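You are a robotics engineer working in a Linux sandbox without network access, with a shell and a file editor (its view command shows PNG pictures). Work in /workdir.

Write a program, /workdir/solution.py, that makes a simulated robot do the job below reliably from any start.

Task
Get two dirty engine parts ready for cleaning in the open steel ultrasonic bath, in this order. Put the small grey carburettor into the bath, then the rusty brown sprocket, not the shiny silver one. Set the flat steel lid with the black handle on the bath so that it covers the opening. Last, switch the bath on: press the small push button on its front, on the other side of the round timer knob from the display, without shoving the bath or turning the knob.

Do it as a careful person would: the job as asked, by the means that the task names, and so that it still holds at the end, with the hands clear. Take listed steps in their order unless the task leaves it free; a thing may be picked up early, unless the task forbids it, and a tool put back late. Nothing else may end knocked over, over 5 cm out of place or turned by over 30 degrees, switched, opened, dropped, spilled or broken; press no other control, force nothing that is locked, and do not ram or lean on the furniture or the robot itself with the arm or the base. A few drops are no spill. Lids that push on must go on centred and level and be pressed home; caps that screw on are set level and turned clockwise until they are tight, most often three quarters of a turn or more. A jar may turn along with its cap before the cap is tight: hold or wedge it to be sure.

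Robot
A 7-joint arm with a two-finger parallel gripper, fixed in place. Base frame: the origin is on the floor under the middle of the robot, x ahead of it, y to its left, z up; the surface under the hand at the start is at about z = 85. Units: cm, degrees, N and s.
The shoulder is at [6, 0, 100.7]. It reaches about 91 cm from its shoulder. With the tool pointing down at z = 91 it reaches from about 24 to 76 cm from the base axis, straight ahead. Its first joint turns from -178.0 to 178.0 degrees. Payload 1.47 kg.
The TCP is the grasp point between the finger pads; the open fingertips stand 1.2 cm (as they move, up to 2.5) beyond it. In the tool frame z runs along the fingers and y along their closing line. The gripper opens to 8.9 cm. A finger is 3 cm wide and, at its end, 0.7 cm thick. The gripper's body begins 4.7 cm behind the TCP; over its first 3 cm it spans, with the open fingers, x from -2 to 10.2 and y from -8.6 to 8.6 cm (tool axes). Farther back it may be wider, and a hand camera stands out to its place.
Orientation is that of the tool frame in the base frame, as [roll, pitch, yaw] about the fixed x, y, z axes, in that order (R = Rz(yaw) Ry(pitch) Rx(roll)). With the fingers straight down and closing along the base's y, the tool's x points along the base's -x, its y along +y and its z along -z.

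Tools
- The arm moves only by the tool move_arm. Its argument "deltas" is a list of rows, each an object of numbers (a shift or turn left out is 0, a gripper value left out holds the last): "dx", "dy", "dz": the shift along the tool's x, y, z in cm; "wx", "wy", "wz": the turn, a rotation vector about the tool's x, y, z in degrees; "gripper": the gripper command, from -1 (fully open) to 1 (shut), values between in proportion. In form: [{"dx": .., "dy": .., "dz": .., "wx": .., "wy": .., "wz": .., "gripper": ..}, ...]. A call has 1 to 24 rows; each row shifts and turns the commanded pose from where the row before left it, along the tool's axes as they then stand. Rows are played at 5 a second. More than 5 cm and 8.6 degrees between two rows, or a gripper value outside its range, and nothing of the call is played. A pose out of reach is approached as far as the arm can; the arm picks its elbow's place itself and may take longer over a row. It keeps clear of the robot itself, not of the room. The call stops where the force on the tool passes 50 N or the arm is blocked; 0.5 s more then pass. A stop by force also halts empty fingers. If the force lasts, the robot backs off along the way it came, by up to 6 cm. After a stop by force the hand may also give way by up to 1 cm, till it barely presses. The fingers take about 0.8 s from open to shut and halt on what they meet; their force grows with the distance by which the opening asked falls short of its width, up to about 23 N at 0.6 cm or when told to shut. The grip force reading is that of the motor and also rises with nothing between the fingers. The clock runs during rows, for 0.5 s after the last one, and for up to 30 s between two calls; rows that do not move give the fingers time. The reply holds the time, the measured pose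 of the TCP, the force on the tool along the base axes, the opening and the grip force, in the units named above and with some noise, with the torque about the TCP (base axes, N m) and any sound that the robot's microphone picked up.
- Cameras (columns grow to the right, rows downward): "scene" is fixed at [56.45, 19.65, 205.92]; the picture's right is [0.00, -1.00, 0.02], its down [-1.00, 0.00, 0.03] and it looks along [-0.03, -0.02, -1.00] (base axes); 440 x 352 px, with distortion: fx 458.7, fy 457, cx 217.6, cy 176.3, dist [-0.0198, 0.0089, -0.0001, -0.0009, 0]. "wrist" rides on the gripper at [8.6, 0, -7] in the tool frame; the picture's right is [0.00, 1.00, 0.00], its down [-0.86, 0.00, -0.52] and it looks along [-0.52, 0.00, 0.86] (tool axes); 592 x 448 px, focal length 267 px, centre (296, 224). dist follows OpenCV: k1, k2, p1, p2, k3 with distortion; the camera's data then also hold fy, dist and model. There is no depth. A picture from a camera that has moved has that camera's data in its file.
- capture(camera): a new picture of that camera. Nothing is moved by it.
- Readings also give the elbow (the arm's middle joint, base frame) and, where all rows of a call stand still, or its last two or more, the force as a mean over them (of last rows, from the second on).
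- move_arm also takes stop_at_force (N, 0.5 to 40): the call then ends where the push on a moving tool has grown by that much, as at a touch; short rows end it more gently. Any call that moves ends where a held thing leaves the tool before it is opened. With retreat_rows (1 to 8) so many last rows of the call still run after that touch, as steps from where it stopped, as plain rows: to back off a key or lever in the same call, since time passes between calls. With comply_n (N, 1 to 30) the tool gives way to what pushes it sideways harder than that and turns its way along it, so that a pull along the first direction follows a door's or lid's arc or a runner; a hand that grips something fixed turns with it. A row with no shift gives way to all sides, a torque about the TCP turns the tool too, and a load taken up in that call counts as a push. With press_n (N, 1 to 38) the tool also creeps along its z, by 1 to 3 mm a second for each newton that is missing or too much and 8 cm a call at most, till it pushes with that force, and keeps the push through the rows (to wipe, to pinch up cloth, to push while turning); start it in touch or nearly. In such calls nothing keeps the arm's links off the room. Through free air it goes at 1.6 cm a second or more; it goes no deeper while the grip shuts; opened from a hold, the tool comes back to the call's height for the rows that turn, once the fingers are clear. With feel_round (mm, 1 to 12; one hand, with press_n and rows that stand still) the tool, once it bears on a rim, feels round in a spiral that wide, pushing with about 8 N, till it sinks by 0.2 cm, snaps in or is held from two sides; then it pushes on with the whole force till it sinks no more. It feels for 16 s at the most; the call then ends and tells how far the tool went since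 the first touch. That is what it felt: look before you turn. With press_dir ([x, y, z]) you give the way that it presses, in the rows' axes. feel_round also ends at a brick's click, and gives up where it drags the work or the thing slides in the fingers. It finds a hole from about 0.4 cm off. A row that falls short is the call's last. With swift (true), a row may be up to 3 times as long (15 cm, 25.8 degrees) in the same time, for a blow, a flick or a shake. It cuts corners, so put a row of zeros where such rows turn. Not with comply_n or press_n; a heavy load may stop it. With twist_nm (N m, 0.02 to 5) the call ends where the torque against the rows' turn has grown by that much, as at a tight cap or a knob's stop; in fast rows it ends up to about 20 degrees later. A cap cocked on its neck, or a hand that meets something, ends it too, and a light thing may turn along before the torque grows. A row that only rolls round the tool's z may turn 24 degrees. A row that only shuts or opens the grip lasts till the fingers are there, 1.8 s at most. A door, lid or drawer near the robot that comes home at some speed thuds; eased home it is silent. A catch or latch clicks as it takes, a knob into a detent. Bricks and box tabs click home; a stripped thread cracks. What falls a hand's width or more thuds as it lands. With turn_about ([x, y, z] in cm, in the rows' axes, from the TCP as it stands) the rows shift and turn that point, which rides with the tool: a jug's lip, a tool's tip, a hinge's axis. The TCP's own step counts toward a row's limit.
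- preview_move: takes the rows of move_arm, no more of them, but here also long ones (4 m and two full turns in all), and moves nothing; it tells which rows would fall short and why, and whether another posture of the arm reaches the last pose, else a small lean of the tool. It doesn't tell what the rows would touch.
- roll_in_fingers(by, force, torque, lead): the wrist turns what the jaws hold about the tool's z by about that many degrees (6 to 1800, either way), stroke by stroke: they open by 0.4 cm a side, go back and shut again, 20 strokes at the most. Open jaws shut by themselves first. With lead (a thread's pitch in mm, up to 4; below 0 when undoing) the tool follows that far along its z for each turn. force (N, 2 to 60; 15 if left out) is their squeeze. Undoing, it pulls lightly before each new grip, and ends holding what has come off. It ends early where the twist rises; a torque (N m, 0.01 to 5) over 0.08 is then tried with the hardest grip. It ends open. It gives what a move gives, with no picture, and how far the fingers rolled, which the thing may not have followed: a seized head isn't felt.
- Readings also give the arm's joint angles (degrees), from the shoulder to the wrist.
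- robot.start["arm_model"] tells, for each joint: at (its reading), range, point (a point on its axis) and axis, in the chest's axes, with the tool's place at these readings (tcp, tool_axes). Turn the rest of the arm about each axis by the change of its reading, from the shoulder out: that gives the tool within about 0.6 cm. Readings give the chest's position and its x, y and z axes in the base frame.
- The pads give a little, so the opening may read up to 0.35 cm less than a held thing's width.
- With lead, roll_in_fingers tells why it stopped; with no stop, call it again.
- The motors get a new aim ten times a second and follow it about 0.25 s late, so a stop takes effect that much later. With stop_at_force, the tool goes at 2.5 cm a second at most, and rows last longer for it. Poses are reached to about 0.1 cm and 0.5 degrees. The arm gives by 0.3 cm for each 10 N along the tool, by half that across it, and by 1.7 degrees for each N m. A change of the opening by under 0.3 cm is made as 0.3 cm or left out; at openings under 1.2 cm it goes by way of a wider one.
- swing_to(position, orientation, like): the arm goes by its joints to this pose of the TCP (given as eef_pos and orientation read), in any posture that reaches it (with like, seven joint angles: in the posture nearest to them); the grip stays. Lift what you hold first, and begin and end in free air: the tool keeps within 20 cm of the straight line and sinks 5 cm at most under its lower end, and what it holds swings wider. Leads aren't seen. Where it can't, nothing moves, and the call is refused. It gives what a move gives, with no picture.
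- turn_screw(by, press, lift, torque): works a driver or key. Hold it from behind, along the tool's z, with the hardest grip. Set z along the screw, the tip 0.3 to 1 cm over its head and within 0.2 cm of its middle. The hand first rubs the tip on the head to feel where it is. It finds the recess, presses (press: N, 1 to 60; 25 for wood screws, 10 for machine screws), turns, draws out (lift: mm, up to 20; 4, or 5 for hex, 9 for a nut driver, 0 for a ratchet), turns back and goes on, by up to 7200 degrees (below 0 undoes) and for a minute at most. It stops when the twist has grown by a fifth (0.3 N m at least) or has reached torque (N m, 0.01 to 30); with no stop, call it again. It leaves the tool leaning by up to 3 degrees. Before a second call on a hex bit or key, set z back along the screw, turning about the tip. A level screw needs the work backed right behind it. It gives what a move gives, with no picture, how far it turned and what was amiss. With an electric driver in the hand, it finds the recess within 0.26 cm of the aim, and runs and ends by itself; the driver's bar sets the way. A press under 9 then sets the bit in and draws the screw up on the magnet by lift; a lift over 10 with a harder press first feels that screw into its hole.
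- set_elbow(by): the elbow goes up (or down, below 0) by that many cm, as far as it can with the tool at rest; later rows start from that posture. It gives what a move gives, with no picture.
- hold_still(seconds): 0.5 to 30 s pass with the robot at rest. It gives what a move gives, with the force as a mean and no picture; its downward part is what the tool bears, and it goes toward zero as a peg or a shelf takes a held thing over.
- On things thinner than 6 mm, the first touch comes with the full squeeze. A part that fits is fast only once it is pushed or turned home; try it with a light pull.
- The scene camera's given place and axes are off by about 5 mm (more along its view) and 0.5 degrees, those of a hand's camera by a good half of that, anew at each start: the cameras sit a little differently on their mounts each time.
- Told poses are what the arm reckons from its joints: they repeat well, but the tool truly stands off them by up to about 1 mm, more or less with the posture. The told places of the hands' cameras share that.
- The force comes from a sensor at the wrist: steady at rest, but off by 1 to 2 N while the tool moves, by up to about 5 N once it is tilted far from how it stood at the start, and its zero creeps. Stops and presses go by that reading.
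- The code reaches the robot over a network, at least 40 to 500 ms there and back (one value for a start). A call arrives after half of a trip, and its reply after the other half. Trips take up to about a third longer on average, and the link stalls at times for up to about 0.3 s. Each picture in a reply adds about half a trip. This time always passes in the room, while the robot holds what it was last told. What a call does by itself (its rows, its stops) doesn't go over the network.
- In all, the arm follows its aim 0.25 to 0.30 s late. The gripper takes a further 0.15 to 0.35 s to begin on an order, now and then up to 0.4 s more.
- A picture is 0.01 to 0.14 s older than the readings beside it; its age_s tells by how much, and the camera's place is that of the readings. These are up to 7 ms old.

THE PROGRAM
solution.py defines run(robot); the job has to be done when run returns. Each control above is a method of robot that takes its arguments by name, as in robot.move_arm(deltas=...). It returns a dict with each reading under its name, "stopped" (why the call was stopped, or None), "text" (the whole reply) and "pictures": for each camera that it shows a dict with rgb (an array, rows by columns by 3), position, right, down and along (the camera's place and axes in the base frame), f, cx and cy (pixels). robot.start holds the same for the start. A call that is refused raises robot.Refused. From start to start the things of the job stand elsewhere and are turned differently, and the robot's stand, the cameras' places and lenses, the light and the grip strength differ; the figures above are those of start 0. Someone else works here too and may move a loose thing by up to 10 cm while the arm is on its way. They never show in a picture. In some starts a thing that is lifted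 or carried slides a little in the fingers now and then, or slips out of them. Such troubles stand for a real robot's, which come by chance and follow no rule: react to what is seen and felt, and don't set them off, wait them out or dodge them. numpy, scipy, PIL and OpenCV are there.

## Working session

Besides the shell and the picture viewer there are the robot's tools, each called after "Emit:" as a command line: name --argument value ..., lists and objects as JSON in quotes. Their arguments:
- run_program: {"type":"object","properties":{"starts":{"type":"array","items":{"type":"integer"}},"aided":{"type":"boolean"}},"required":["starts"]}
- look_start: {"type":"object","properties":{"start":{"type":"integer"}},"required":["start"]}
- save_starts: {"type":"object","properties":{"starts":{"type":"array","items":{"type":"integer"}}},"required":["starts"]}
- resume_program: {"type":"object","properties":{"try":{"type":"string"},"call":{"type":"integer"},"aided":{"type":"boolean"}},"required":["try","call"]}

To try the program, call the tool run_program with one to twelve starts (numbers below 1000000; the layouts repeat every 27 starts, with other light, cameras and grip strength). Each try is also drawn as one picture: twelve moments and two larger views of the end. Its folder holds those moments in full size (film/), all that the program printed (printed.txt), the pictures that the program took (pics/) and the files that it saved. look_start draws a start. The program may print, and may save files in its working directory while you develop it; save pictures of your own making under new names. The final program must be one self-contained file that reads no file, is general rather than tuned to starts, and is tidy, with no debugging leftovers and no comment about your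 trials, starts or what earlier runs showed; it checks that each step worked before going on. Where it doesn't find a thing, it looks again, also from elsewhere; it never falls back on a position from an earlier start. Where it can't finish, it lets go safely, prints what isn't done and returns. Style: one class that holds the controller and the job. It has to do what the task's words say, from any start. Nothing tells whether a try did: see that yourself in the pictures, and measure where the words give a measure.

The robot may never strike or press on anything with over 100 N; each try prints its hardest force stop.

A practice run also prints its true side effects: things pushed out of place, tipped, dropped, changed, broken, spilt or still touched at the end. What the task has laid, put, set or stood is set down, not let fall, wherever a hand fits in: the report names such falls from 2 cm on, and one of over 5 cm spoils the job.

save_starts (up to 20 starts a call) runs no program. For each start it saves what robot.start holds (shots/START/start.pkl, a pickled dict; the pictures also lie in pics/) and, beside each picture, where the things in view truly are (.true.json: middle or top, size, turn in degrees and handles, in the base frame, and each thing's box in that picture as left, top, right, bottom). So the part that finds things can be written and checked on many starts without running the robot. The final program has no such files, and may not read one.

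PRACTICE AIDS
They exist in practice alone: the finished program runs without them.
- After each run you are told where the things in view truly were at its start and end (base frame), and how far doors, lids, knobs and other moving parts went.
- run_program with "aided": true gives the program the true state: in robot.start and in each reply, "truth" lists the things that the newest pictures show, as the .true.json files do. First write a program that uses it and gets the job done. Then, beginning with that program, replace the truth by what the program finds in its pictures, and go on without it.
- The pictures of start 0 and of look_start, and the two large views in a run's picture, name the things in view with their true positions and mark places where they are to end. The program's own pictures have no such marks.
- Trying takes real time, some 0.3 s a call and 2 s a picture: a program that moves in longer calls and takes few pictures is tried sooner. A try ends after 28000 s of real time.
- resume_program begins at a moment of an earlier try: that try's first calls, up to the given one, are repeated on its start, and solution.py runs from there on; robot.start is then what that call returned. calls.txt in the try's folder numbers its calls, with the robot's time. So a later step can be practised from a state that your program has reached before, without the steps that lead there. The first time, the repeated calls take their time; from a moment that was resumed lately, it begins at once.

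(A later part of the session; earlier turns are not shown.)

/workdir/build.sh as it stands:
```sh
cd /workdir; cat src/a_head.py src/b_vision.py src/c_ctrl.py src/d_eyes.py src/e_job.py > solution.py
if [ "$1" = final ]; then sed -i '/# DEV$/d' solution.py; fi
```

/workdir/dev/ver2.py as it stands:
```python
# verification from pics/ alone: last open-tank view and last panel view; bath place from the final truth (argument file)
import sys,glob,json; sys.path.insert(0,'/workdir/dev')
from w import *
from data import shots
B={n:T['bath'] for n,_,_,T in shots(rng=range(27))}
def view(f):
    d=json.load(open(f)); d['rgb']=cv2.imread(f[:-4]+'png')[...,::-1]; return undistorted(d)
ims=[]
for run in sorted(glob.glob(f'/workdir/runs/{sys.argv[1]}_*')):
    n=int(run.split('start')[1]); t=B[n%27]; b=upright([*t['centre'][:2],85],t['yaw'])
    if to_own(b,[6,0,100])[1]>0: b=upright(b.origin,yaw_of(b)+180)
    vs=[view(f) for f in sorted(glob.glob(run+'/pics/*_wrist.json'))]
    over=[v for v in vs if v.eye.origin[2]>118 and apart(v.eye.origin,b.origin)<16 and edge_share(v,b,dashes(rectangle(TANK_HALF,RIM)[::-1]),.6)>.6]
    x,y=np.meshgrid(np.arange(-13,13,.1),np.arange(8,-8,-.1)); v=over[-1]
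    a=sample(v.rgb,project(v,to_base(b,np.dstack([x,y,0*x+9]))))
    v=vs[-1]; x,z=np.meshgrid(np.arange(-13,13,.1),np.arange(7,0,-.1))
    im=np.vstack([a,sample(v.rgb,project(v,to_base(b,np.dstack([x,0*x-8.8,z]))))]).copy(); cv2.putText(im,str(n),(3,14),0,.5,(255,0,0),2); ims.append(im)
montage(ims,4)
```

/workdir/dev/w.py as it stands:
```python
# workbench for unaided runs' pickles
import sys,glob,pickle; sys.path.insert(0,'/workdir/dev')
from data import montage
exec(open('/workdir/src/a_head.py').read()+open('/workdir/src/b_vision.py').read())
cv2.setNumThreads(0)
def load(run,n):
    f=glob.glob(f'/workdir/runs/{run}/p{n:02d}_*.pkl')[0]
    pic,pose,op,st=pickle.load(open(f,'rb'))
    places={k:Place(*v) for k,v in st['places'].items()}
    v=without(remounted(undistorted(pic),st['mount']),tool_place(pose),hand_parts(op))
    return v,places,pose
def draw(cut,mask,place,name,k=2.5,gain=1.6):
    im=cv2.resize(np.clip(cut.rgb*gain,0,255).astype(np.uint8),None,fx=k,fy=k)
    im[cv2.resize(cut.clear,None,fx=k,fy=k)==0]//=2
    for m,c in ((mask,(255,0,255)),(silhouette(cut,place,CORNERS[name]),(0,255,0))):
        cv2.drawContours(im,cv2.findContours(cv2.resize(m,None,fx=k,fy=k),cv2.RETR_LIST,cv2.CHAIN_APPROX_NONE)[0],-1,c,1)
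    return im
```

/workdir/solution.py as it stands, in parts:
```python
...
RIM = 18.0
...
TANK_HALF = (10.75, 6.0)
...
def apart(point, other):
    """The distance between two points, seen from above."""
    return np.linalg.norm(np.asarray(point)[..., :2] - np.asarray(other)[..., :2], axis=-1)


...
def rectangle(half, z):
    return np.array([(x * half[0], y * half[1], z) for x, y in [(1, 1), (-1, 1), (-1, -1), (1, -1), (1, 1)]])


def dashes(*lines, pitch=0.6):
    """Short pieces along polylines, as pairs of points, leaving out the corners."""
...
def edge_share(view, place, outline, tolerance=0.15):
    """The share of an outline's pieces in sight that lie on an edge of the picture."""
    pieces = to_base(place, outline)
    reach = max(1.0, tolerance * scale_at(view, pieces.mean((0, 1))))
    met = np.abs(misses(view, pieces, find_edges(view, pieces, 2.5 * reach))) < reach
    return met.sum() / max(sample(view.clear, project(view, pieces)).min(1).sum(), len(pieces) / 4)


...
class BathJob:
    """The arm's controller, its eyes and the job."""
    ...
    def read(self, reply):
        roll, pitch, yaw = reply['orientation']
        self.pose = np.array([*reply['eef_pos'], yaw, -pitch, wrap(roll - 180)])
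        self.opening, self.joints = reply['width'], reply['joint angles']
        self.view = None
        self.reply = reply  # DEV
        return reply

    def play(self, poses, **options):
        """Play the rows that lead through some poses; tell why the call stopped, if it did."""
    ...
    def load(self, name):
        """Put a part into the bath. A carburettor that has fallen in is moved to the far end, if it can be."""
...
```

```bash
cd /workdir && sed -n 140,156p runs/044_start200/log.txt | cut -c1-250; ls runs/044_start200/*.pkl | tr '\n' ' '; grep -n "" runs/044_start200/calls.txt | sed -n 82,102p; sed -n 1,140p src/a_head.py
```

```text
opening 4.7 5.92 27.9 [-0.4, 0.9, 1.8] [59.05 11.87 87.12 12.5  -0.1  -0.2 ]
play [59.05 11.88 93.62 12.5  -0.1  -0.2 ] -> [59.07 11.8  93.57 12.5  -0.4  -0.1 ] [-0.4, -0.2, -1.5] 5.92 [ 17.  16.  -5. 102.   2.  62.  -1.]   236.5
berth [84.99  9.32 95.58 -0.28 22.5   7.  ] [ 1.73  2.95 10.58] (array([-1.51,  0.21,  7.1 ]), array([4.54, 5.85, 9.54])) [0.11 0.14 0.44 1.09 1.59 2.05 2.07 2.69 3.95 4.66] [0.16 0.13 0.23 1.46 1.5  2.7  2.21 1.69 1.6  2.23]
play [ 82.49   9.82 108.58  -0.28  32.     7.  ] -> [ 82.41   9.9  108.56  -0.1   32.4    7.  ] [-0.1, -0.1, -1.1] 5.92 [10. 39. -6. 55.  9. 53.  1.]   245.4
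play [83.99  9.82 99.58 -0.28 26.    7.  ] -> [83.96  9.84 99.7  -0.2  25.7   7.2 ] [-0.3, -0.1, -0.8] 5.92 [ 8. 50. -5. 48. 10. 56.  1.]   250.0
play [85.64  9.32 98.45 -0.28 25.    7.  ] -> [85.21  9.24 98.25 -0.5  25.1   6.7 ] [-0.9, -0.3, -0.6] 5.92 [ 7. 58. -5. 37. 10. 60.  2.] stopped in row 21: the force on the tool changed by as much   254.8
wall True 0.12
play [85.06  9.32 98.45 -0.28 25.    7.  ] -> [85.06  9.39 98.55  0.   25.1   6.7 ] [-0.5, 0.0, -1.0] 5.92 [ 7. 57. -5. 38. 10. 60.  1.]   255.8
play [85.1   9.33 96.04 -0.24 22.91  6.95] -> [84.63  9.27 95.83  0.1  21.2   7.1 ] [17.5, 2.4, -0.1] 5.92 [ 6. 62. -4. 30. 10. 66.  2.] stopped in row 17: the force on the tool changed by as much   260.4
down [-0.48 -0.05  1.35  0.38 -1.3   0.1 ]
opening 6.92 6.96 0.1 [17.3, 1.3, -0.1] [84.01  9.21 95.58  0.1  19.3   6.8 ]
play [ 82.51   9.71 109.08   0.1   31.3    6.8 ] -> [ 82.76   9.65 109.44  -0.5   34.6    7.3 ] [-0.1, -0.4, -0.1] 6.92 [10. 38. -6. 57.  9. 50.  1.]   265.8
play [ 73.47   9.9  116.59   8.2   30.     0.3 ] -> [ 73.43   9.97 116.58   8.2   30.3    0.3 ] [-0.2, 0.0, 0.3] 6.96 [13. 20. -6. 70.  3. 59. -2.]   267.9
opening 8.9 8.88 0.1 [-0.2, -0.1, 0.0] [ 73.43   9.97 116.6    8.2   30.3    0.3 ]
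pic 25 look_from_check_bath
tank sprocket [(0.45, [84.5, 9.5, 91.0])]
IN TANK sprocket [84.5  9.5 91. ] [1.56 2.47 6.  ] 0.0
runs/044_start200/p01_look_from_find.pkl runs/044_start200/p02_look_from_find.pkl runs/044_start200/p03_look_from_measure_part.pkl runs/044_start200/p04_look_from_measure_part.pkl runs/044_start200/p05_confirm_take.pkl runs/044_start200/p06_confirm_take.pkl runs/044_start200/p07_look_from_check_bath.pkl runs/044_start200/p08_look_from_find.pkl runs/044_start200/p09_look_from_find.pkl runs/044_start200/p10_confirm_take.pkl runs/044_start200/p11_confirm_take.pkl runs/044_start200/p12_look_from_check_bath.pkl runs/044_start200/p13_look_from_find.pkl runs/044_start200/p14_look_from_find.pkl runs/044_start200/p15_confirm_take.pkl runs/044_start200/p16_look_from_check_bath.pkl runs/044_start200/p17_look_from_find.pkl runs/044_start200/p18_look_from_find.pkl runs/044_start200/p19_confirm_take.pkl runs/044_start200/p20_confirm_take.pkl runs/044_start200/p21_look_from_check_bath.pkl runs/044_start200/p22_look_from_find.pkl runs/044_start200/p23_confirm_take.pkl runs/044_start200/p24_confirm_take.pkl runs/044_start200/p25_look_from_check_bath.pkl runs/044_start200/p26_look_from_find.pkl runs/044_start200/p27_confirm_take.pkl runs/044_start200/p28_confirm_take.pkl runs/044_start200/p29_look_from_check_bath.pkl runs/044_start200/p30_look_from_switch_on.pkl runs/044_start200/p31_switch_on_attempt.pkl runs/044_start200/p32_switch_on_attempt.pkl 82:82 232.6 s move_arm
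83:83 234.1 s move_arm
84:84 236.5 s move_arm
85:85 245.4 s move_arm
86:86 250.0 s move_arm
87:87 254.8 s move_arm
88:88 255.8 s move_arm
89:89 260.4 s move_arm
90:90 262.4 s move_arm
91:91 265.8 s move_arm
92:92 267.9 s move_arm
93:93 269.2 s move_arm
94:94 269.4 s capture
95:95 276.2 s move_arm
96:96 276.4 s capture
97:97 282.9 s move_arm
98:98 287.0 s move_arm
99:99 287.2 s capture
100:100 290.7 s move_arm
101:101 290.9 s capture
102:102 292.8 s move_arm
"""Load an ultrasonic bath with a carburettor and a sprocket, cover it and switch it on.

Lengths are in cm and angles in degrees, in the robot's base frame.

A pose of the tool is (x, y, z, heading, pitch, lean). With the last three at
zero the fingers point down and the hand camera stands toward +x. The heading
turns the hand about the vertical, the pitch tips the fingers toward the
camera's side and the lean tips them to its left, along their closing line.

A thing's place is the origin and the axes of its own frame. The bath's own x
runs to the right along its front and its y from the front to the back.
"""
import contextlib
import functools
import itertools
from collections import namedtuple

import cv2
import numpy as np
from scipy.ndimage import correlate1d
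from scipy.optimize import least_squares
from scipy.spatial import ConvexHull
from scipy.spatial.transform import Rotation

# The arm and the hand.
ARM_SPAN = 64.7          # shoulder to wrist, all but stretched
WRIST_BACK = 24.7        # the wrist behind the TCP
WRIST_ASIDE = 7.6        # and beside the tool's axis
WRIST_GIRTH = 6.5
FULL_OPENING = 8.9
EYE = np.array([8.6, 0.0, -7.0])

# The bench's top, and the things' measures from the middles of their feet.
BENCH = 85.0
RIM = 18.0
RIM_HALF = (13.5, 8.8)
TANK_HALF = (10.75, 6.0)
TANK_FLOOR = 6.0
KNOB_TO_BUTTON = 6.2
BUTTON_HEIGHT = 2.6
ALOFT = BENCH + RIM + 10               # from this height on the hand is free to swing
LID_HALF = (13.1, 8.4)
LID_TOP = 0.5
HANDLE = 2.65
HANDLE_WIDTH = 0.9
SPROCKET_RADIUS = 3.05
SPROCKET_TOP = 0.6
BULK = np.array([0.1, 0.0, -0.5])      # the carburettor's centre of mass, from the middle of its bore

Place = namedtuple('Place', 'origin frame')
# A picture without distortion, the mask of its usable pixels, and its camera's place and matrix.
View = namedtuple('View', 'rgb clear eye matrix')
# A way to take a thing: the tool's pose, the thing's width there and the opening to come in with.
Grasp = namedtuple('Grasp', 'merit pose width opening')
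# A thing in the fingers: the tool's pose as it was taken, the opening on it and the least that still tells of it,
# and its place and outline in the tool's frame.
Held = namedtuple('Held', 'name pose width least place outline')


class Setback(Exception):
    """A step did not work out."""


class Shortfall(Setback):
    """The arm did not get to a pose, as with a joint at its limit or no free way there."""


# ---------------------------------------------------------------- geometry

def wrap(angle, period=360.0):
    return (angle + period / 2) % period - period / 2


def along(yaw):
    return np.array([np.cos(np.radians(yaw)), np.sin(np.radians(yaw)), 0.0])


def spin(yaw):
    return np.column_stack([along(yaw), along(yaw + 90), [0, 0, 1]])


def upright(point, yaw):
    return Place(np.array(point, float), spin(yaw))


def yaw_of(place):
    return np.degrees(np.arctan2(place.frame[1, 0], place.frame[0, 0]))


def tilt_of(frame):
    return np.degrees(np.arccos(np.clip(frame[2, 2], -1, 1)))


def to_base(place, points):
    return np.asarray(points, float) @ place.frame.T + place.origin


def to_own(place, points):
    return (np.asarray(points, float) - place.origin) @ place.frame


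def nudged(place, change):
    """A place shifted by three numbers and turned by the rotation vector after them."""
    return Place(place.origin + change[:3], cv2.Rodrigues(np.radians(change[3:6]))[0] @ place.frame)


def apart(point, other):
    """The distance between two points, seen from above."""
    return np.linalg.norm(np.asarray(point)[..., :2] - np.asarray(other)[..., :2], axis=-1)


def axes(poses):
    """The tool's axes, as matrix columns, at one pose or at many."""
    poses = np.asarray(poses, float)
    angles = np.stack([180 + poses[..., 5], -poses[..., 4], poses[..., 3]], -1)
    return Rotation.from_euler('xyz', angles, degrees=True).as_matrix()


def tool_place(pose):
    return Place(pose[:3], axes(pose))


def angles_of(frame):
    """The heading, pitch and lean that give the tool these axes."""
    roll, pitch, yaw = Rotation.from_matrix(frame).as_euler('xyz', degrees=True)
    return yaw, -pitch, wrap(roll - 180)


def pose_at(point, heading, pitch=0.0, lean=0.0, tool_point=(0, 0, 0)):
    """The pose that brings a point of the tool's frame to a point of the room; also for many at once."""
    pose = np.stack(np.broadcast_arrays(*np.asarray(point, float).T, heading, pitch, lean), -1)
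    pose[..., :3] -= axes(pose) @ np.asarray(tool_point, float)
    return pose


def shifted(pose, shift):
    return pose + np.r_[shift, 0, 0, 0]


def raised(pose, height):
```

```bash
cd /workdir && cp solution.py /tmp/dev_sol.py && cat >> solution.py <<'EOF'


def run(robot):
    import pickle
    first = pickle.load(open('/workdir/shots/0/start.pkl', 'rb'))
    for key in ('chest position', 'arm_model'):
        robot.start.setdefault(key, first[key])
    job = BathJob(robot)
    def show(tag):
        r = job.reply
        with np.printoptions(precision=2, suppress=True, linewidth=250):
            print(tag, job.pose, r['wrist_force'], r['wrist_torque'], np.round(r['joint angles']), (r.get('stopped') or '')[:200])
    show('start')
    for z, pitch, x in [(97.5, 24.1, 85.08), (97.0, 23.7, 85.09), (96.7, 23.4, 85.1), (96.4, 23.2, 85.1), (96.2, 23.0, 85.1), (96.0, 22.9, 85.1), (95.8, 22.7, 85.1)]:
        goal = np.array([x, 9.33, z, -0.24, pitch, 6.95])
        job.play(np.array([job.pose, (job.pose + goal) / 2, goal, goal, goal]))
        show(z)
        if np.linalg.norm(job.reply['wrist_force']) > 10:
            break
    for _ in range(2):
        job.read(robot.hold_still(seconds=1)); show('still')
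EOF
```

```text
(no output)
```

Emit:
resume_program --try "044_start200" --call 88

```text
start 200: the program ran to its end; ended at 270 s after 9 calls; force stops 0; side effects: old sprocket is still touched; bath is still touched; picture: runs/045_start200/film.png
truly, at the start (base frame, cm): carburettor middle [62.8, 4.6, 89.3], turned 108.0 degrees; ultrasonic bath middle [82.2, 11.0, 94.0], turned -90.0 degrees; worn drive sprocket middle [47.7, 19.6, 85.3], turned 93.0 degrees; bath lid middle [60.9, 48.5, 86.6], turned 102.0 degrees
truly, at the end (base frame, cm): ultrasonic bath middle [82.1, 11.0, 94.1], turned -90.0 degrees; bath lid middle [60.9, 48.5, 86.6], turned 102.0 degrees; ultrasonic bath timer knob middle [72.5, 7.6, 88.2], turned to 0.0 degrees (shut 0.0, open 270.0); ultrasonic bath cord middle [92.6, 29.9, 88.9]; ultrasonic bath plug middle [98.8, 32.0, 99.0], turned -90.0 degrees; parts bin middle [90.5, -18.5, 91.2], turned 0.0 degrees; nut middle [92.0, -16.5, 85.8], turned -67.0 degrees; nut middle [89.0, -19.0, 85.8], turned -44.0 degrees; 10 mm socket middle [83.5, 41.5, 86.3], turned 80.0 degrees; nut middle [92.5, -22.0, 85.8], turned -21.0 degrees; nut middle [88.5, -23.5, 85.8], turned 2.0 degrees; 17 mm socket middle [77.2, 43.5, 86.3], turned -161.0 degrees; new drive sprocket middle [92.0, 44.0, 85.3], turned -90.0 degrees; microfibre cloth middle [62.8, -19.0, 85.3], its own corners [[51.4, -7.2, 85.3], [50.9, -29.6, 85.3], [73.5, -30.3, 85.5], [74.0, -7.9, 85.4]], 100% lying open; 14 mm socket middle [84.5, 46.5, 86.3], turned 148.0 degrees; 12 mm socket middle [76.2, 49.5, 86.3], turned 114.0 degrees
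truly, parts that move: ultrasonic bath timer knob turns from 0 (shut) to 270 (open) degrees: 0 at the start, 0 to 0 on the way, 0 at the end
start [85.05  9.38 98.54  0.   25.1   6.7 ] [-0.5, 0.0, -1.0] [-0.02, -0.07, 0.01] [ 7. 57. -5. 38. 10. 60.  1.] 
97.5 [85.06  9.28 97.55 -0.1  24.    7.1 ] [-0.3, -0.1, -0.4] [-0.02, -0.03, 0.01] [ 7. 59. -4. 35. 10. 62.  1.] 
97.0 [85.11  9.36 96.97 -0.7  23.5   7.2 ] [-0.1, 0.1, -0.5] [-0.02, -0.01, 0.01] [ 7. 60. -4. 34. 10. 62.  2.] 
96.7 [85.11  9.33 96.73 -0.2  23.5   7.2 ] [-0.3, -0.1, -0.3] [-0.01, -0.02, 0.01] [ 7. 60. -4. 35. 10. 62.  1.] 
96.4 [85.08  9.28 96.39  0.   23.4   6.7 ] [-0.4, 0.1, -0.3] [-0.03, -0.03, 0.01] [ 7. 60. -4. 35. 10. 62.  1.] 
96.2 [85.13  9.34 96.15  0.   22.9   6.8 ] [0.0, -0.3, -0.4] [0.02, 0.02, 0.04] [ 7. 62. -4. 32. 10. 64.  2.] 
96.0 [85.14  9.3  96.01 -0.5  22.9   6.8 ] [-0.3, -0.2, -0.2] [0.0, -0.01, 0.03] [ 7. 61. -5. 33.  9. 63.  2.] 
95.8 [84.56  9.42 95.7   0.1  21.    6.9 ] [17.1, 2.8, 0.9] [-0.18, 1.33, -0.13] [ 7. 62. -4. 30. 10. 66.  2.] 
still [84.56  9.41 95.71  0.1  21.    6.9 ] [17.2, 2.7, 0.8] [-0.14, 1.34, -0.27] [ 7. 63. -4. 30. 10. 66.  2.] 
still [84.56  9.4  95.71  0.1  21.    6.9 ] [17.2, 2.8, 0.8] [-0.29, 1.33, 0.22] [ 7. 63. -4. 30. 10. 66.  2.]
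```

```bash
cd /workdir && sh build.sh final && grep -c DEV solution.py; awk 'length>120' solution.py | wc -l; python -m pyflakes solution.py 2>&1 | head; tail -5 solution.py
python - <<'EOF'
s=open('/workdir/dev/ver2.py').read()
s=s.replace("""    over=[v for v in vs if v.eye.origin[2]>118 and apart(v.eye.origin,b.origin)<16 and edge_share(v,b,dashes(rectangle(TANK_HALF,RIM)[::-1]),.6)>.6]
""","""    cand=[v for v in vs if v.eye.origin[2]>116 and apart(v.eye.origin,b.origin)<18]
    sh=[edge_share(v,b,dashes(rectangle(TANK_HALF,RIM)[::-1]),1.0) for v in cand]
    print(n,np.round(sh,2))
    over=[v for v,q in zip(cand,sh) if q>.75*max(sh)]
""")
open('/workdir/dev/ver2.py','w').write(s)
EOF
python dev/ver2.py 043
```

```text
0
0
python3.13: No module named pyflakes
        self.attempt(self.withdraw, tries=3)


def run(robot):
    BathJob(robot).run()
191 [0.96 0.98 1.   1.   0.  ]
192 [0.98 1.   1.   0.  ]
193 [0.98 0.99 0.99 1.   1.   0.  ]
194 [1.   0.97 0.98 0.98 0.  ]
195 [1.   0.98 1.   0.  ]
196 [0.96 0.97 0.97 0.98 0.97 0.  ]
197 [0.97 0.98 0.97 1.   0.  ]
198 [0.98 1.   0.99 1.   0.  ]
199 [1.   1.   1.   0.99 0.  ]
200 [1.   1.   0.98 0.98 0.98 0.  ]
201 [1.   1.   0.99 1.   0.  ]
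202 [0.96 0.96 0.96 0.99 0.98 0.  ]
```

Emit:
run_program --starts '[203,204,205,206,207,208,209,210,211,212,213,214]'

```text
start 203: the program ran to its end; ended at 274 s after 93 calls; force stops 0; side effects: none; picture: runs/046_start203/film.png
truly, at the start (base frame, cm): carburettor middle [51.1, 37.4, 89.3], turned -51.0 degrees; ultrasonic bath middle [63.2, 46.3, 94.0], turned -48.0 degrees; worn drive sprocket middle [40.2, 18.4, 85.3], turned 66.0 degrees; bath lid middle [28.6, 42.9, 86.6], turned -53.0 degrees
truly, at the end (base frame, cm): ultrasonic bath middle [63.2, 46.3, 94.0], turned -48.0 degrees; bath lid middle [63.2, 46.4, 104.6], turned 132.0 degrees; ultrasonic bath timer knob middle [58.3, 37.3, 88.2], turned to 0.0 degrees (shut 0.0, open 270.0)
truly, parts that move: ultrasonic bath timer knob turns from 0 (shut) to 270 (open) degrees: 0 at the start, 0 to 0 on the way, 0 at the end; ultrasonic bath power button slides from 0 (shut) to 2 (open) mm: -0 at the start, -0 to -0 on the way, -0 at the end
Setback: the lid is no longer where it was.

start 204: the program ran to its end; ended at 307 s after 81 calls; force stops 0; side effects: none; picture: runs/046_start204/film.png
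truly, at the start (base frame, cm): carburettor middle [56.5, -1.8, 89.3], turned -65.0 degrees; ultrasonic bath middle [82.2, 11.0, 94.0], turned -90.0 degrees; worn drive sprocket middle [42.1, 4.8, 85.3], turned -96.0 degrees; bath lid middle [58.8, 29.0, 86.6], turned 66.0 degrees
truly, at the end (base frame, cm): ultrasonic bath middle [82.2, 11.0, 94.0], turned -90.0 degrees; bath lid middle [82.3, 11.1, 104.6], turned 89.0 degrees; ultrasonic bath timer knob middle [72.6, 7.6, 88.2], turned to 0.0 degrees (shut 0.0, open 270.0); microfibre cloth middle [62.8, -19.0, 85.3], its own corners [[51.4, -7.2, 85.3], [50.9, -29.6, 85.3], [73.5, -30.3, 85.5], [74.0, -7.9, 85.4]], 100% lying open
truly, parts that move: ultrasonic bath timer knob turns from 0 (shut) to 270 (open) degrees: 0 at the start, 0 to 0 on the way, 0 at the end; ultrasonic bath power button slides from 0 (shut) to 2 (open) mm: -0 at the start, -0 to -0 on the way, -0 at the end

start 205: the program ran to its end; ended at 214 s after 77 calls; force stops 0; side effects: none; picture: runs/046_start205/film.png
truly, at the start (base frame, cm): carburettor middle [64.5, -4.9, 89.3], turned -7.0 degrees; ultrasonic bath middle [82.2, 6.0, 94.0], turned -90.0 degrees; worn drive sprocket middle [49.6, -4.2, 85.3], turned 164.0 degrees; bath lid middle [53.6, 34.7, 86.6], turned -75.0 degrees
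truly, at the end (base frame, cm): ultrasonic bath middle [82.2, 6.0, 94.0], turned -90.0 degrees; bath lid middle [82.2, 6.0, 104.6], turned -89.0 degrees; ultrasonic bath timer knob middle [72.6, 2.6, 88.2], turned to 0.0 degrees (shut 0.0, open 270.0); microfibre cloth middle [62.8, -24.0, 85.3], its own corners [[51.4, -12.2, 85.3], [50.9, -34.6, 85.3], [73.5, -35.3, 85.5], [74.0, -12.9, 85.4]], 100% lying open
truly, parts that move: ultrasonic bath timer knob turns from 0 (shut) to 270 (open) degrees: 0 at the start, 0 to 0 on the way, 0 at the end; ultrasonic bath power button slides from 0 (shut) to 2 (open) mm: -0 at the start, -0 to -0 on the way, -0 at the end

start 206: the program ran to its end; ended at 275 s after 82 calls; force stops 0; side effects: none; picture: runs/046_start206/film.png
truly, at the start (base frame, cm): carburettor middle [35.7, 24.3, 89.3], turned 101.0 degrees; ultrasonic bath middle [77.2, 11.0, 94.0], turned -90.0 degrees; worn drive sprocket middle [61.6, 7.9, 85.3], turned -53.0 degrees; bath lid middle [48.2, 48.8, 86.6], turned -16.0 degrees
truly, at the end (base frame, cm): ultrasonic bath middle [77.2, 11.0, 94.0], turned -90.0 degrees; bath lid middle [77.2, 10.9, 104.6], turned -89.0 degrees; ultrasonic bath timer knob middle [67.6, 7.6, 88.2], turned to 0.0 degrees (shut 0.0, open 270.0); microfibre cloth middle [57.8, -19.0, 85.3], its own corners [[46.4, -7.2, 85.3], [45.9, -29.6, 85.3], [68.5, -30.3, 85.5], [69.0, -7.9, 85.4]], 100% lying open
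truly, parts that move: ultrasonic bath timer knob turns from 0 (shut) to 270 (open) degrees: 0 at the start, 0 to 0 on the way, 0 at the end; ultrasonic bath power button slides from 0 (shut) to 2 (open) mm: -0 at the start, -0 to -0 on the way, -0 at the end

start 207: the program ran to its end; ended at 231 s after 77 calls; force stops 0; side effects: none; picture: runs/046_start207/film.png
truly, at the start (base frame, cm): carburettor middle [44.8, 18.8, 89.3], turned -141.0 degrees; ultrasonic bath middle [59.5, 50.1, 94.0], turned -46.0 degrees; worn drive sprocket middle [56.8, 27.3, 85.3], turned -62.0 degrees; bath lid middle [18.6, 51.0, 86.6], turned -74.0 degrees; ultrasonic bath power button middle [59.5, 37.0, 87.6], slid to -0.0 (shut 0.0, open 0.2)
truly, at the end (base frame, cm): ultrasonic bath middle [59.5, 50.1, 94.0], turned -46.0 degrees; bath lid middle [59.7, 50.0, 104.6], turned 134.0 degrees; ultrasonic bath timer knob middle [54.9, 41.0, 88.2], turned to 0.0 degrees (shut 0.0, open 270.0)
truly, parts that move: ultrasonic bath power button slides from 0 (shut) to 2 (open) mm: -0 at the start, -0 to -0 on the way, -0 at the end; ultrasonic bath timer knob turns from 0 (shut) to 270 (open) degrees: 0 at the start, 0 to 0 on the way, 0 at the end

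start 208: the program ran to its end; ended at 243 s after 79 calls; force stops 0; side effects: none; picture: runs/046_start208/film.png
truly, at the start (base frame, cm): carburettor middle [40.8, 27.7, 89.3], turned 67.0 degrees; ultrasonic bath middle [77.2, 11.0, 94.0], turned -90.0 degrees; worn drive sprocket middle [43.4, 13.9, 85.3], turned 76.0 degrees; bath lid middle [57.3, 34.9, 86.6], turned -90.0 degrees
truly, at the end (base frame, cm): ultrasonic bath middle [77.2, 11.0, 94.0], turned -90.0 degrees; bath lid middle [77.3, 11.0, 104.6], turned -90.0 degrees; ultrasonic bath timer knob middle [67.6, 7.6, 88.2], turned to 0.0 degrees (shut 0.0, open 270.0); microfibre cloth middle [57.8, -19.0, 85.3], its own corners [[46.4, -7.2, 85.3], [45.9, -29.6, 85.3], [68.5, -30.3, 85.5], [69.0, -7.9, 85.4]], 100% lying open
truly, parts that move: ultrasonic bath timer knob turns from 0 (shut) to 270 (open) degrees: 0 at the start, 0 to 0 on the way, 0 at the end; ultrasonic bath power button slides from 0 (shut) to 2 (open) mm: -0 at the start, -0 to -0 on the way, -0 at the end

start 209: the program ran to its end; ended at 298 s after 93 calls; force stops 0; side effects: none; picture: runs/046_start209/film.png
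truly, at the start (base frame, cm): carburettor middle [35.6, 67.1, 89.3], turned -135.0 degrees; ultrasonic bath middle [53.9, 55.3, 94.0], turned -45.0 degrees; worn drive sprocket middle [36.5, 41.9, 85.3], turned 112.0 degrees; bath lid middle [14.0, 52.5, 86.6], turned 138.0 degrees; ultrasonic bath power button middle [54.2, 42.3, 87.6], slid to -0.0 (shut 0.0, open 0.2)
truly, at the end (base frame, cm): ultrasonic bath middle [53.9, 55.3, 94.0], turned -45.0 degrees; bath lid middle [54.0, 55.5, 104.6], turned -44.0 degrees; microfibre cloth middle [61.4, 20.4, 85.3], its own corners [[45.0, 20.6, 85.3], [60.4, 4.5, 85.3], [76.9, 20.0, 85.5], [61.5, 36.2, 85.4]], 100% lying open
truly, parts that move: ultrasonic bath power button slides from 0 (shut) to 2 (open) mm: -0 at the start, -0 to -0 on the way, -0 at the end; ultrasonic bath timer knob turns from 0 (shut) to 270 (open) degrees: 0 at the start, 0 to 0 on the way, 0 at the end
Setback: the lid slipped out of the fingers.

start 210: the program ran to its end; ended at 225 s after 78 calls; force stops 0; side effects: none; picture: runs/046_start210/film.png
truly, at the start (base frame, cm): carburettor middle [32.9, 29.8, 89.3], turned -158.0 degrees; ultrasonic bath middle [77.2, 16.0, 94.0], turned -90.0 degrees; worn drive sprocket middle [43.9, 26.3, 85.3], turned 55.0 degrees; bath lid middle [63.5, 39.0, 86.6], turned 0.0 degrees
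truly, at the end (base frame, cm): ultrasonic bath middle [77.2, 16.0, 94.0], turned -90.0 degrees; bath lid middle [77.4, 15.9, 104.6], turned -89.0 degrees; ultrasonic bath timer knob middle [67.6, 12.6, 88.2], turned to 0.0 degrees (shut 0.0, open 270.0); microfibre cloth middle [57.8, -14.0, 85.3], its own corners [[46.4, -2.2, 85.3], [45.9, -24.6, 85.3], [68.5, -25.3, 85.5], [69.0, -2.9, 85.4]], 100% lying open; sponge middle [73.9, -9.0, 86.6]
truly, parts that move: ultrasonic bath timer knob turns from 0 (shut) to 270 (open) degrees: 0 at the start, 0 to 0 on the way, 0 at the end; ultrasonic bath power button slides from 0 (shut) to 2 (open) mm: -0 at the start, -0 to -0 on the way, -0 at the end

start 211: the program ran to its end; ended at 338 s after 114 calls; force stops 0; side effects: none; picture: runs/046_start211/film.png
truly, at the start (base frame, cm): carburettor middle [41.0, -8.0, 89.3], turned 175.0 degrees; ultrasonic bath middle [65.9, -43.3, 94.0], turned -135.0 degrees; worn drive sprocket middle [52.9, -34.5, 85.3], turned 103.0 degrees; bath lid middle [78.5, -1.0, 86.6], turned 52.0 degrees; ultrasonic bath power button middle [52.8, -43.6, 87.6], slid to -0.0 (shut 0.0, open 0.2)
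truly, at the end (base frame, cm): ultrasonic bath middle [65.9, -43.3, 94.0], turned -135.0 degrees; bath lid middle [66.0, -43.4, 104.6], turned 45.0 degrees; ultrasonic bath timer knob middle [56.7, -38.8, 88.2], turned to 0.0 degrees (shut 0.0, open 270.0); microfibre cloth middle [31.0, -50.8, 85.3], its own corners [[31.2, -34.4, 85.3], [15.1, -49.8, 85.3], [30.6, -66.3, 85.5], [46.8, -50.9, 85.4]], 100% lying open
truly, parts that move: ultrasonic bath power button slides from 0 (shut) to 2 (open) mm: -0 at the start, -0 to -0 on the way, -0 at the end; ultrasonic bath timer knob turns from 0 (shut) to 270 (open) degrees: 0 at the start, 0 to 0 on the way, 0 at the end
Setback: the carburettor slipped out of the fingers.
Setback: the carburettor slipped out of the fingers.

start 212: the program ran to its end; ended at 313 s after 105 calls; force stops 0; side effects: none; picture: runs/046_start212/film.png
truly, at the start (base frame, cm): carburettor middle [44.6, 36.7, 89.3], turned 100.0 degrees; ultrasonic bath middle [60.9, 48.3, 94.0], turned -45.0 degrees; worn drive sprocket middle [30.2, 25.1, 85.3], turned 136.0 degrees; bath lid middle [14.8, 49.9, 86.6], turned -155.0 degrees; ultrasonic bath power button middle [61.2, 35.2, 87.6], slid to -0.0 (shut 0.0, open 0.2)
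truly, at the end (base frame, cm): ultrasonic bath middle [60.9, 48.3, 94.0], turned -45.0 degrees; bath lid middle [61.3, 48.4, 104.6], turned 134.0 degrees; ultrasonic bath timer knob middle [56.5, 39.0, 88.2], turned to 0.0 degrees (shut 0.0, open 270.0); microfibre cloth middle [68.4, 13.3, 85.3], its own corners [[52.1, 13.6, 85.3], [67.5, -2.6, 85.3], [84.0, 12.9, 85.5], [68.5, 29.1, 85.4]], 100% lying open
truly, parts that move: ultrasonic bath power button slides from 0 (shut) to 2 (open) mm: -0 at the start, -0 to -0 on the way, -0 at the end; ultrasonic bath timer knob turns from 0 (shut) to 270 (open) degrees: 0 at the start, 0 to 0 on the way, 0 at the end
Setback: the lid slipped out of the fingers.
Setback: the lid slipped out of the fingers.

start 213: the program ran to its end; ended at 240 s after 82 calls; force stops 0; side effects: none; picture: runs/046_start213/film.png
truly, at the start (base frame, cm): carburettor middle [60.1, 7.1, 89.3], turned -79.0 degrees; ultrasonic bath middle [81.1, 4.3, 94.0], turned -93.0 degrees; worn drive sprocket middle [49.4, 3.3, 85.3], turned -25.0 degrees; bath lid middle [50.2, 39.3, 86.6], turned -26.0 degrees
truly, at the end (base frame, cm): ultrasonic bath middle [81.1, 4.3, 94.0], turned -93.0 degrees; bath lid middle [81.2, 4.1, 104.6], turned -93.0 degrees; ultrasonic bath timer knob middle [71.3, 1.4, 88.2], turned to 0.0 degrees (shut 0.0, open 270.0); microfibre cloth middle [57.8, -24.0, 85.3], its own corners [[46.4, -12.2, 85.3], [45.9, -34.6, 85.3], [68.5, -35.3, 85.5], [69.0, -12.9, 85.4]], 100% lying open
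truly, parts that move: ultrasonic bath timer knob turns from 0 (shut) to 270 (open) degrees: 0 at the start, 0 to 0 on the way, 0 at the end; ultrasonic bath power button slides from 0 (shut) to 2 (open) mm: -0 at the start, -0 to -0 on the way, -0 at the end

start 214: the program ran to its end; ended at 238 s after 79 calls; force stops 0; side effects: none; picture: runs/046_start214/film.png
truly, at the start (base frame, cm): carburettor middle [36.2, 21.6, 89.3], turned -86.0 degrees; ultrasonic bath middle [53.9, 55.3, 94.0], turned -45.0 degrees; worn drive sprocket middle [22.3, 24.1, 85.3], turned 105.0 degrees; bath lid middle [10.5, 65.3, 86.6], turned 171.0 degrees
truly, at the end (base frame, cm): ultrasonic bath middle [53.9, 55.3, 94.0], turned -45.0 degrees; bath lid middle [53.9, 55.3, 104.6], turned 134.0 degrees; ultrasonic bath timer knob middle [49.4, 46.1, 88.2], turned to 0.0 degrees (shut 0.0, open 270.0); microfibre cloth middle [61.4, 20.4, 85.3], its own corners [[45.0, 20.6, 85.3], [60.4, 4.5, 85.3], [76.9, 20.0, 85.5], [61.5, 36.2, 85.4]], 100% lying open
truly, parts that move: ultrasonic bath timer knob turns from 0 (shut) to 270 (open) degrees: 0 at the start, 0 to 0 on the way, 0 at the end; ultrasonic bath power button slides from 0 (shut) to 2 (open) mm: -0 at the start, -0 to -0 on the way, -0 at the end
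```

```bash
cd /workdir && python dev/ver2.py 046 && ls -la dev/m.png
```

```text
203 [1.   0.97 0.99 0.98 0.97 0.  ]
204 [1. 1. 1. 1. 0.]
205 [1.   0.98 0.97 0.98 0.  ]
206 [1. 1. 1. 1. 0.]
207 [0.99 1.   0.97 0.99 0.  ]
208 [0.96 1.   1.   1.   0.  ]
209 [0.96 1.   1.   0.99 0.99 0.  ]
210 [1. 1. 1. 1. 0.]
211 [0.96 1.   0.96 1.   1.   1.   0.  ]
212 [0.98 0.99 0.96 0.97 1.   0.98 0.  ]
213 [1. 1. 1. 1. 0.]
214 [1.   1.   0.96 0.94 0.  ]
-rw-r--r-- 1 agent agent 939424 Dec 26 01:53 dev/m.png
```

View /workdir/dev/m.png

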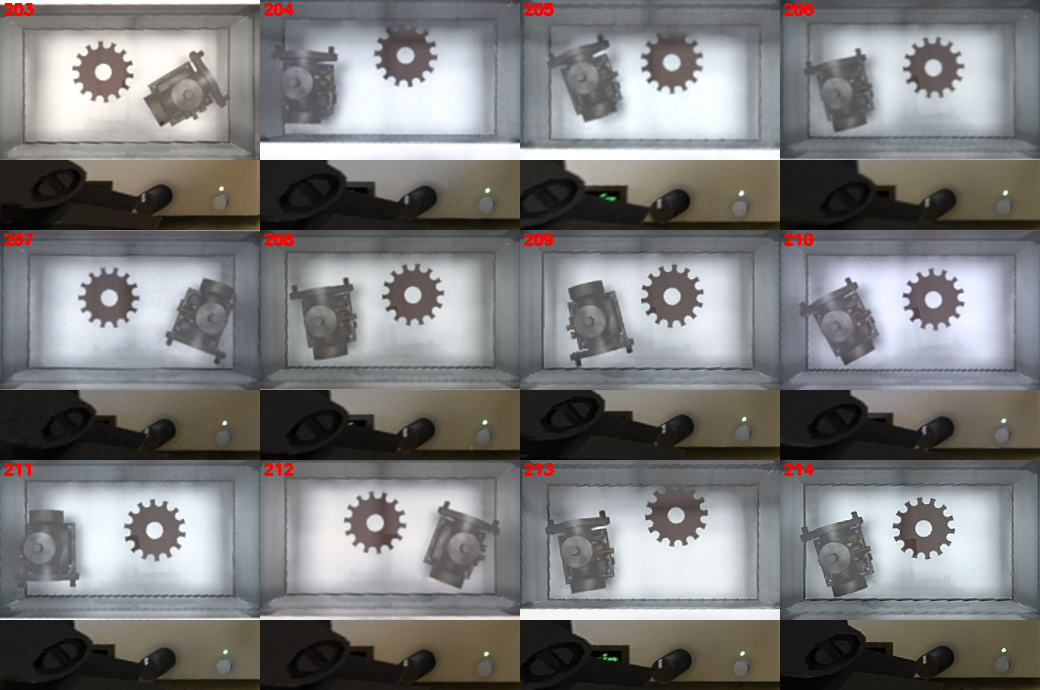

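```bash
cd /workdir && python - <<'EOF'
import glob,json,cv2,numpy as np
rows=[]
for n,lo,hi in ((211,0,24),):
    fs=sorted(glob.glob(f'runs/046_start{n}/pics/*_wrist.png'))[lo:hi]
    ims=[]
    for f in fs:
        im=cv2.resize(cv2.imread(f),(222,168)); cv2.putText(im,f.split('/')[-1][:3],(3,14),0,.5,(0,0,255),2); ims.append(im)
    while len(ims)%6: ims.append(0*ims[0])
    cv2.imwrite('dev/m.png',np.vstack([np.hstack(ims[i:i+6]) for i in range(0,len(ims),6)]))
ims=[]
for n in (209,212):
    fs=sorted(glob.glob(f'runs/046_start{n}/pics/*_wrist.png'))[-14:-2]
    for f in fs:
        im=cv2.resize(cv2.imread(f),(222,168)); cv2.putText(im,f'{n} '+f.split('/')[-1][:3],(3,14),0,.5,(0,0,255),2); ims.append(im)
cv2.imwrite('dev/m2.png',np.vstack([np.hstack(ims[i:i+6]) for i in range(0,len(ims),6)]))
EOF
cmp solution.py runs/046_start214/solution.py && echo same; grep -n "open(\|pickle\|truth\|DEV\|self.log" solution.py; wc -l solution.py; grep -c "^class" solution.py
```

```text
same
1437 solution.py
3
```

View /workdir/dev/m.png

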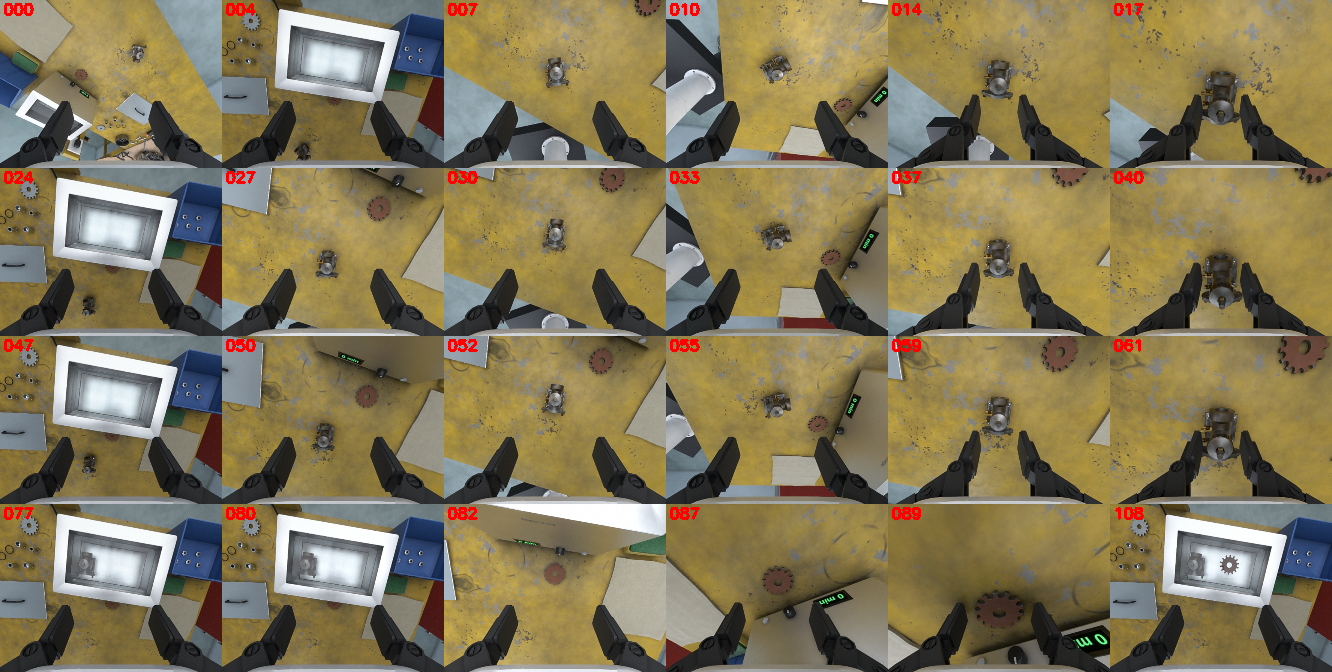

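View /workdir/dev/m2.png

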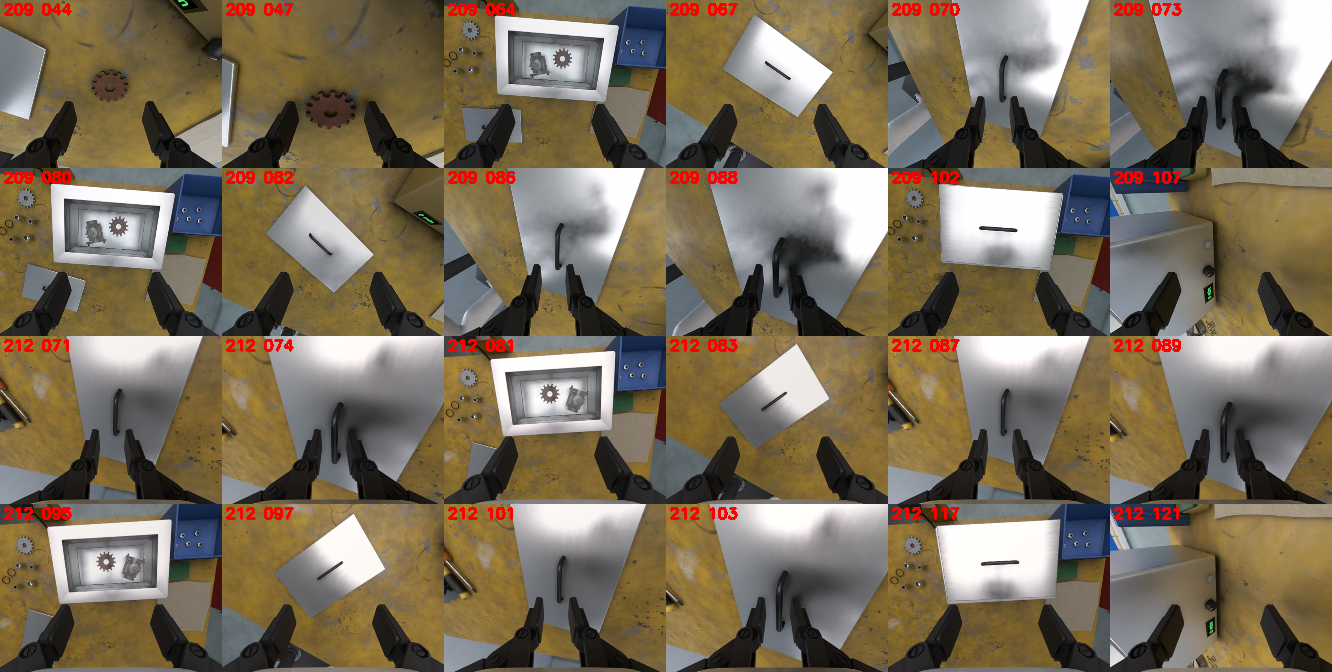

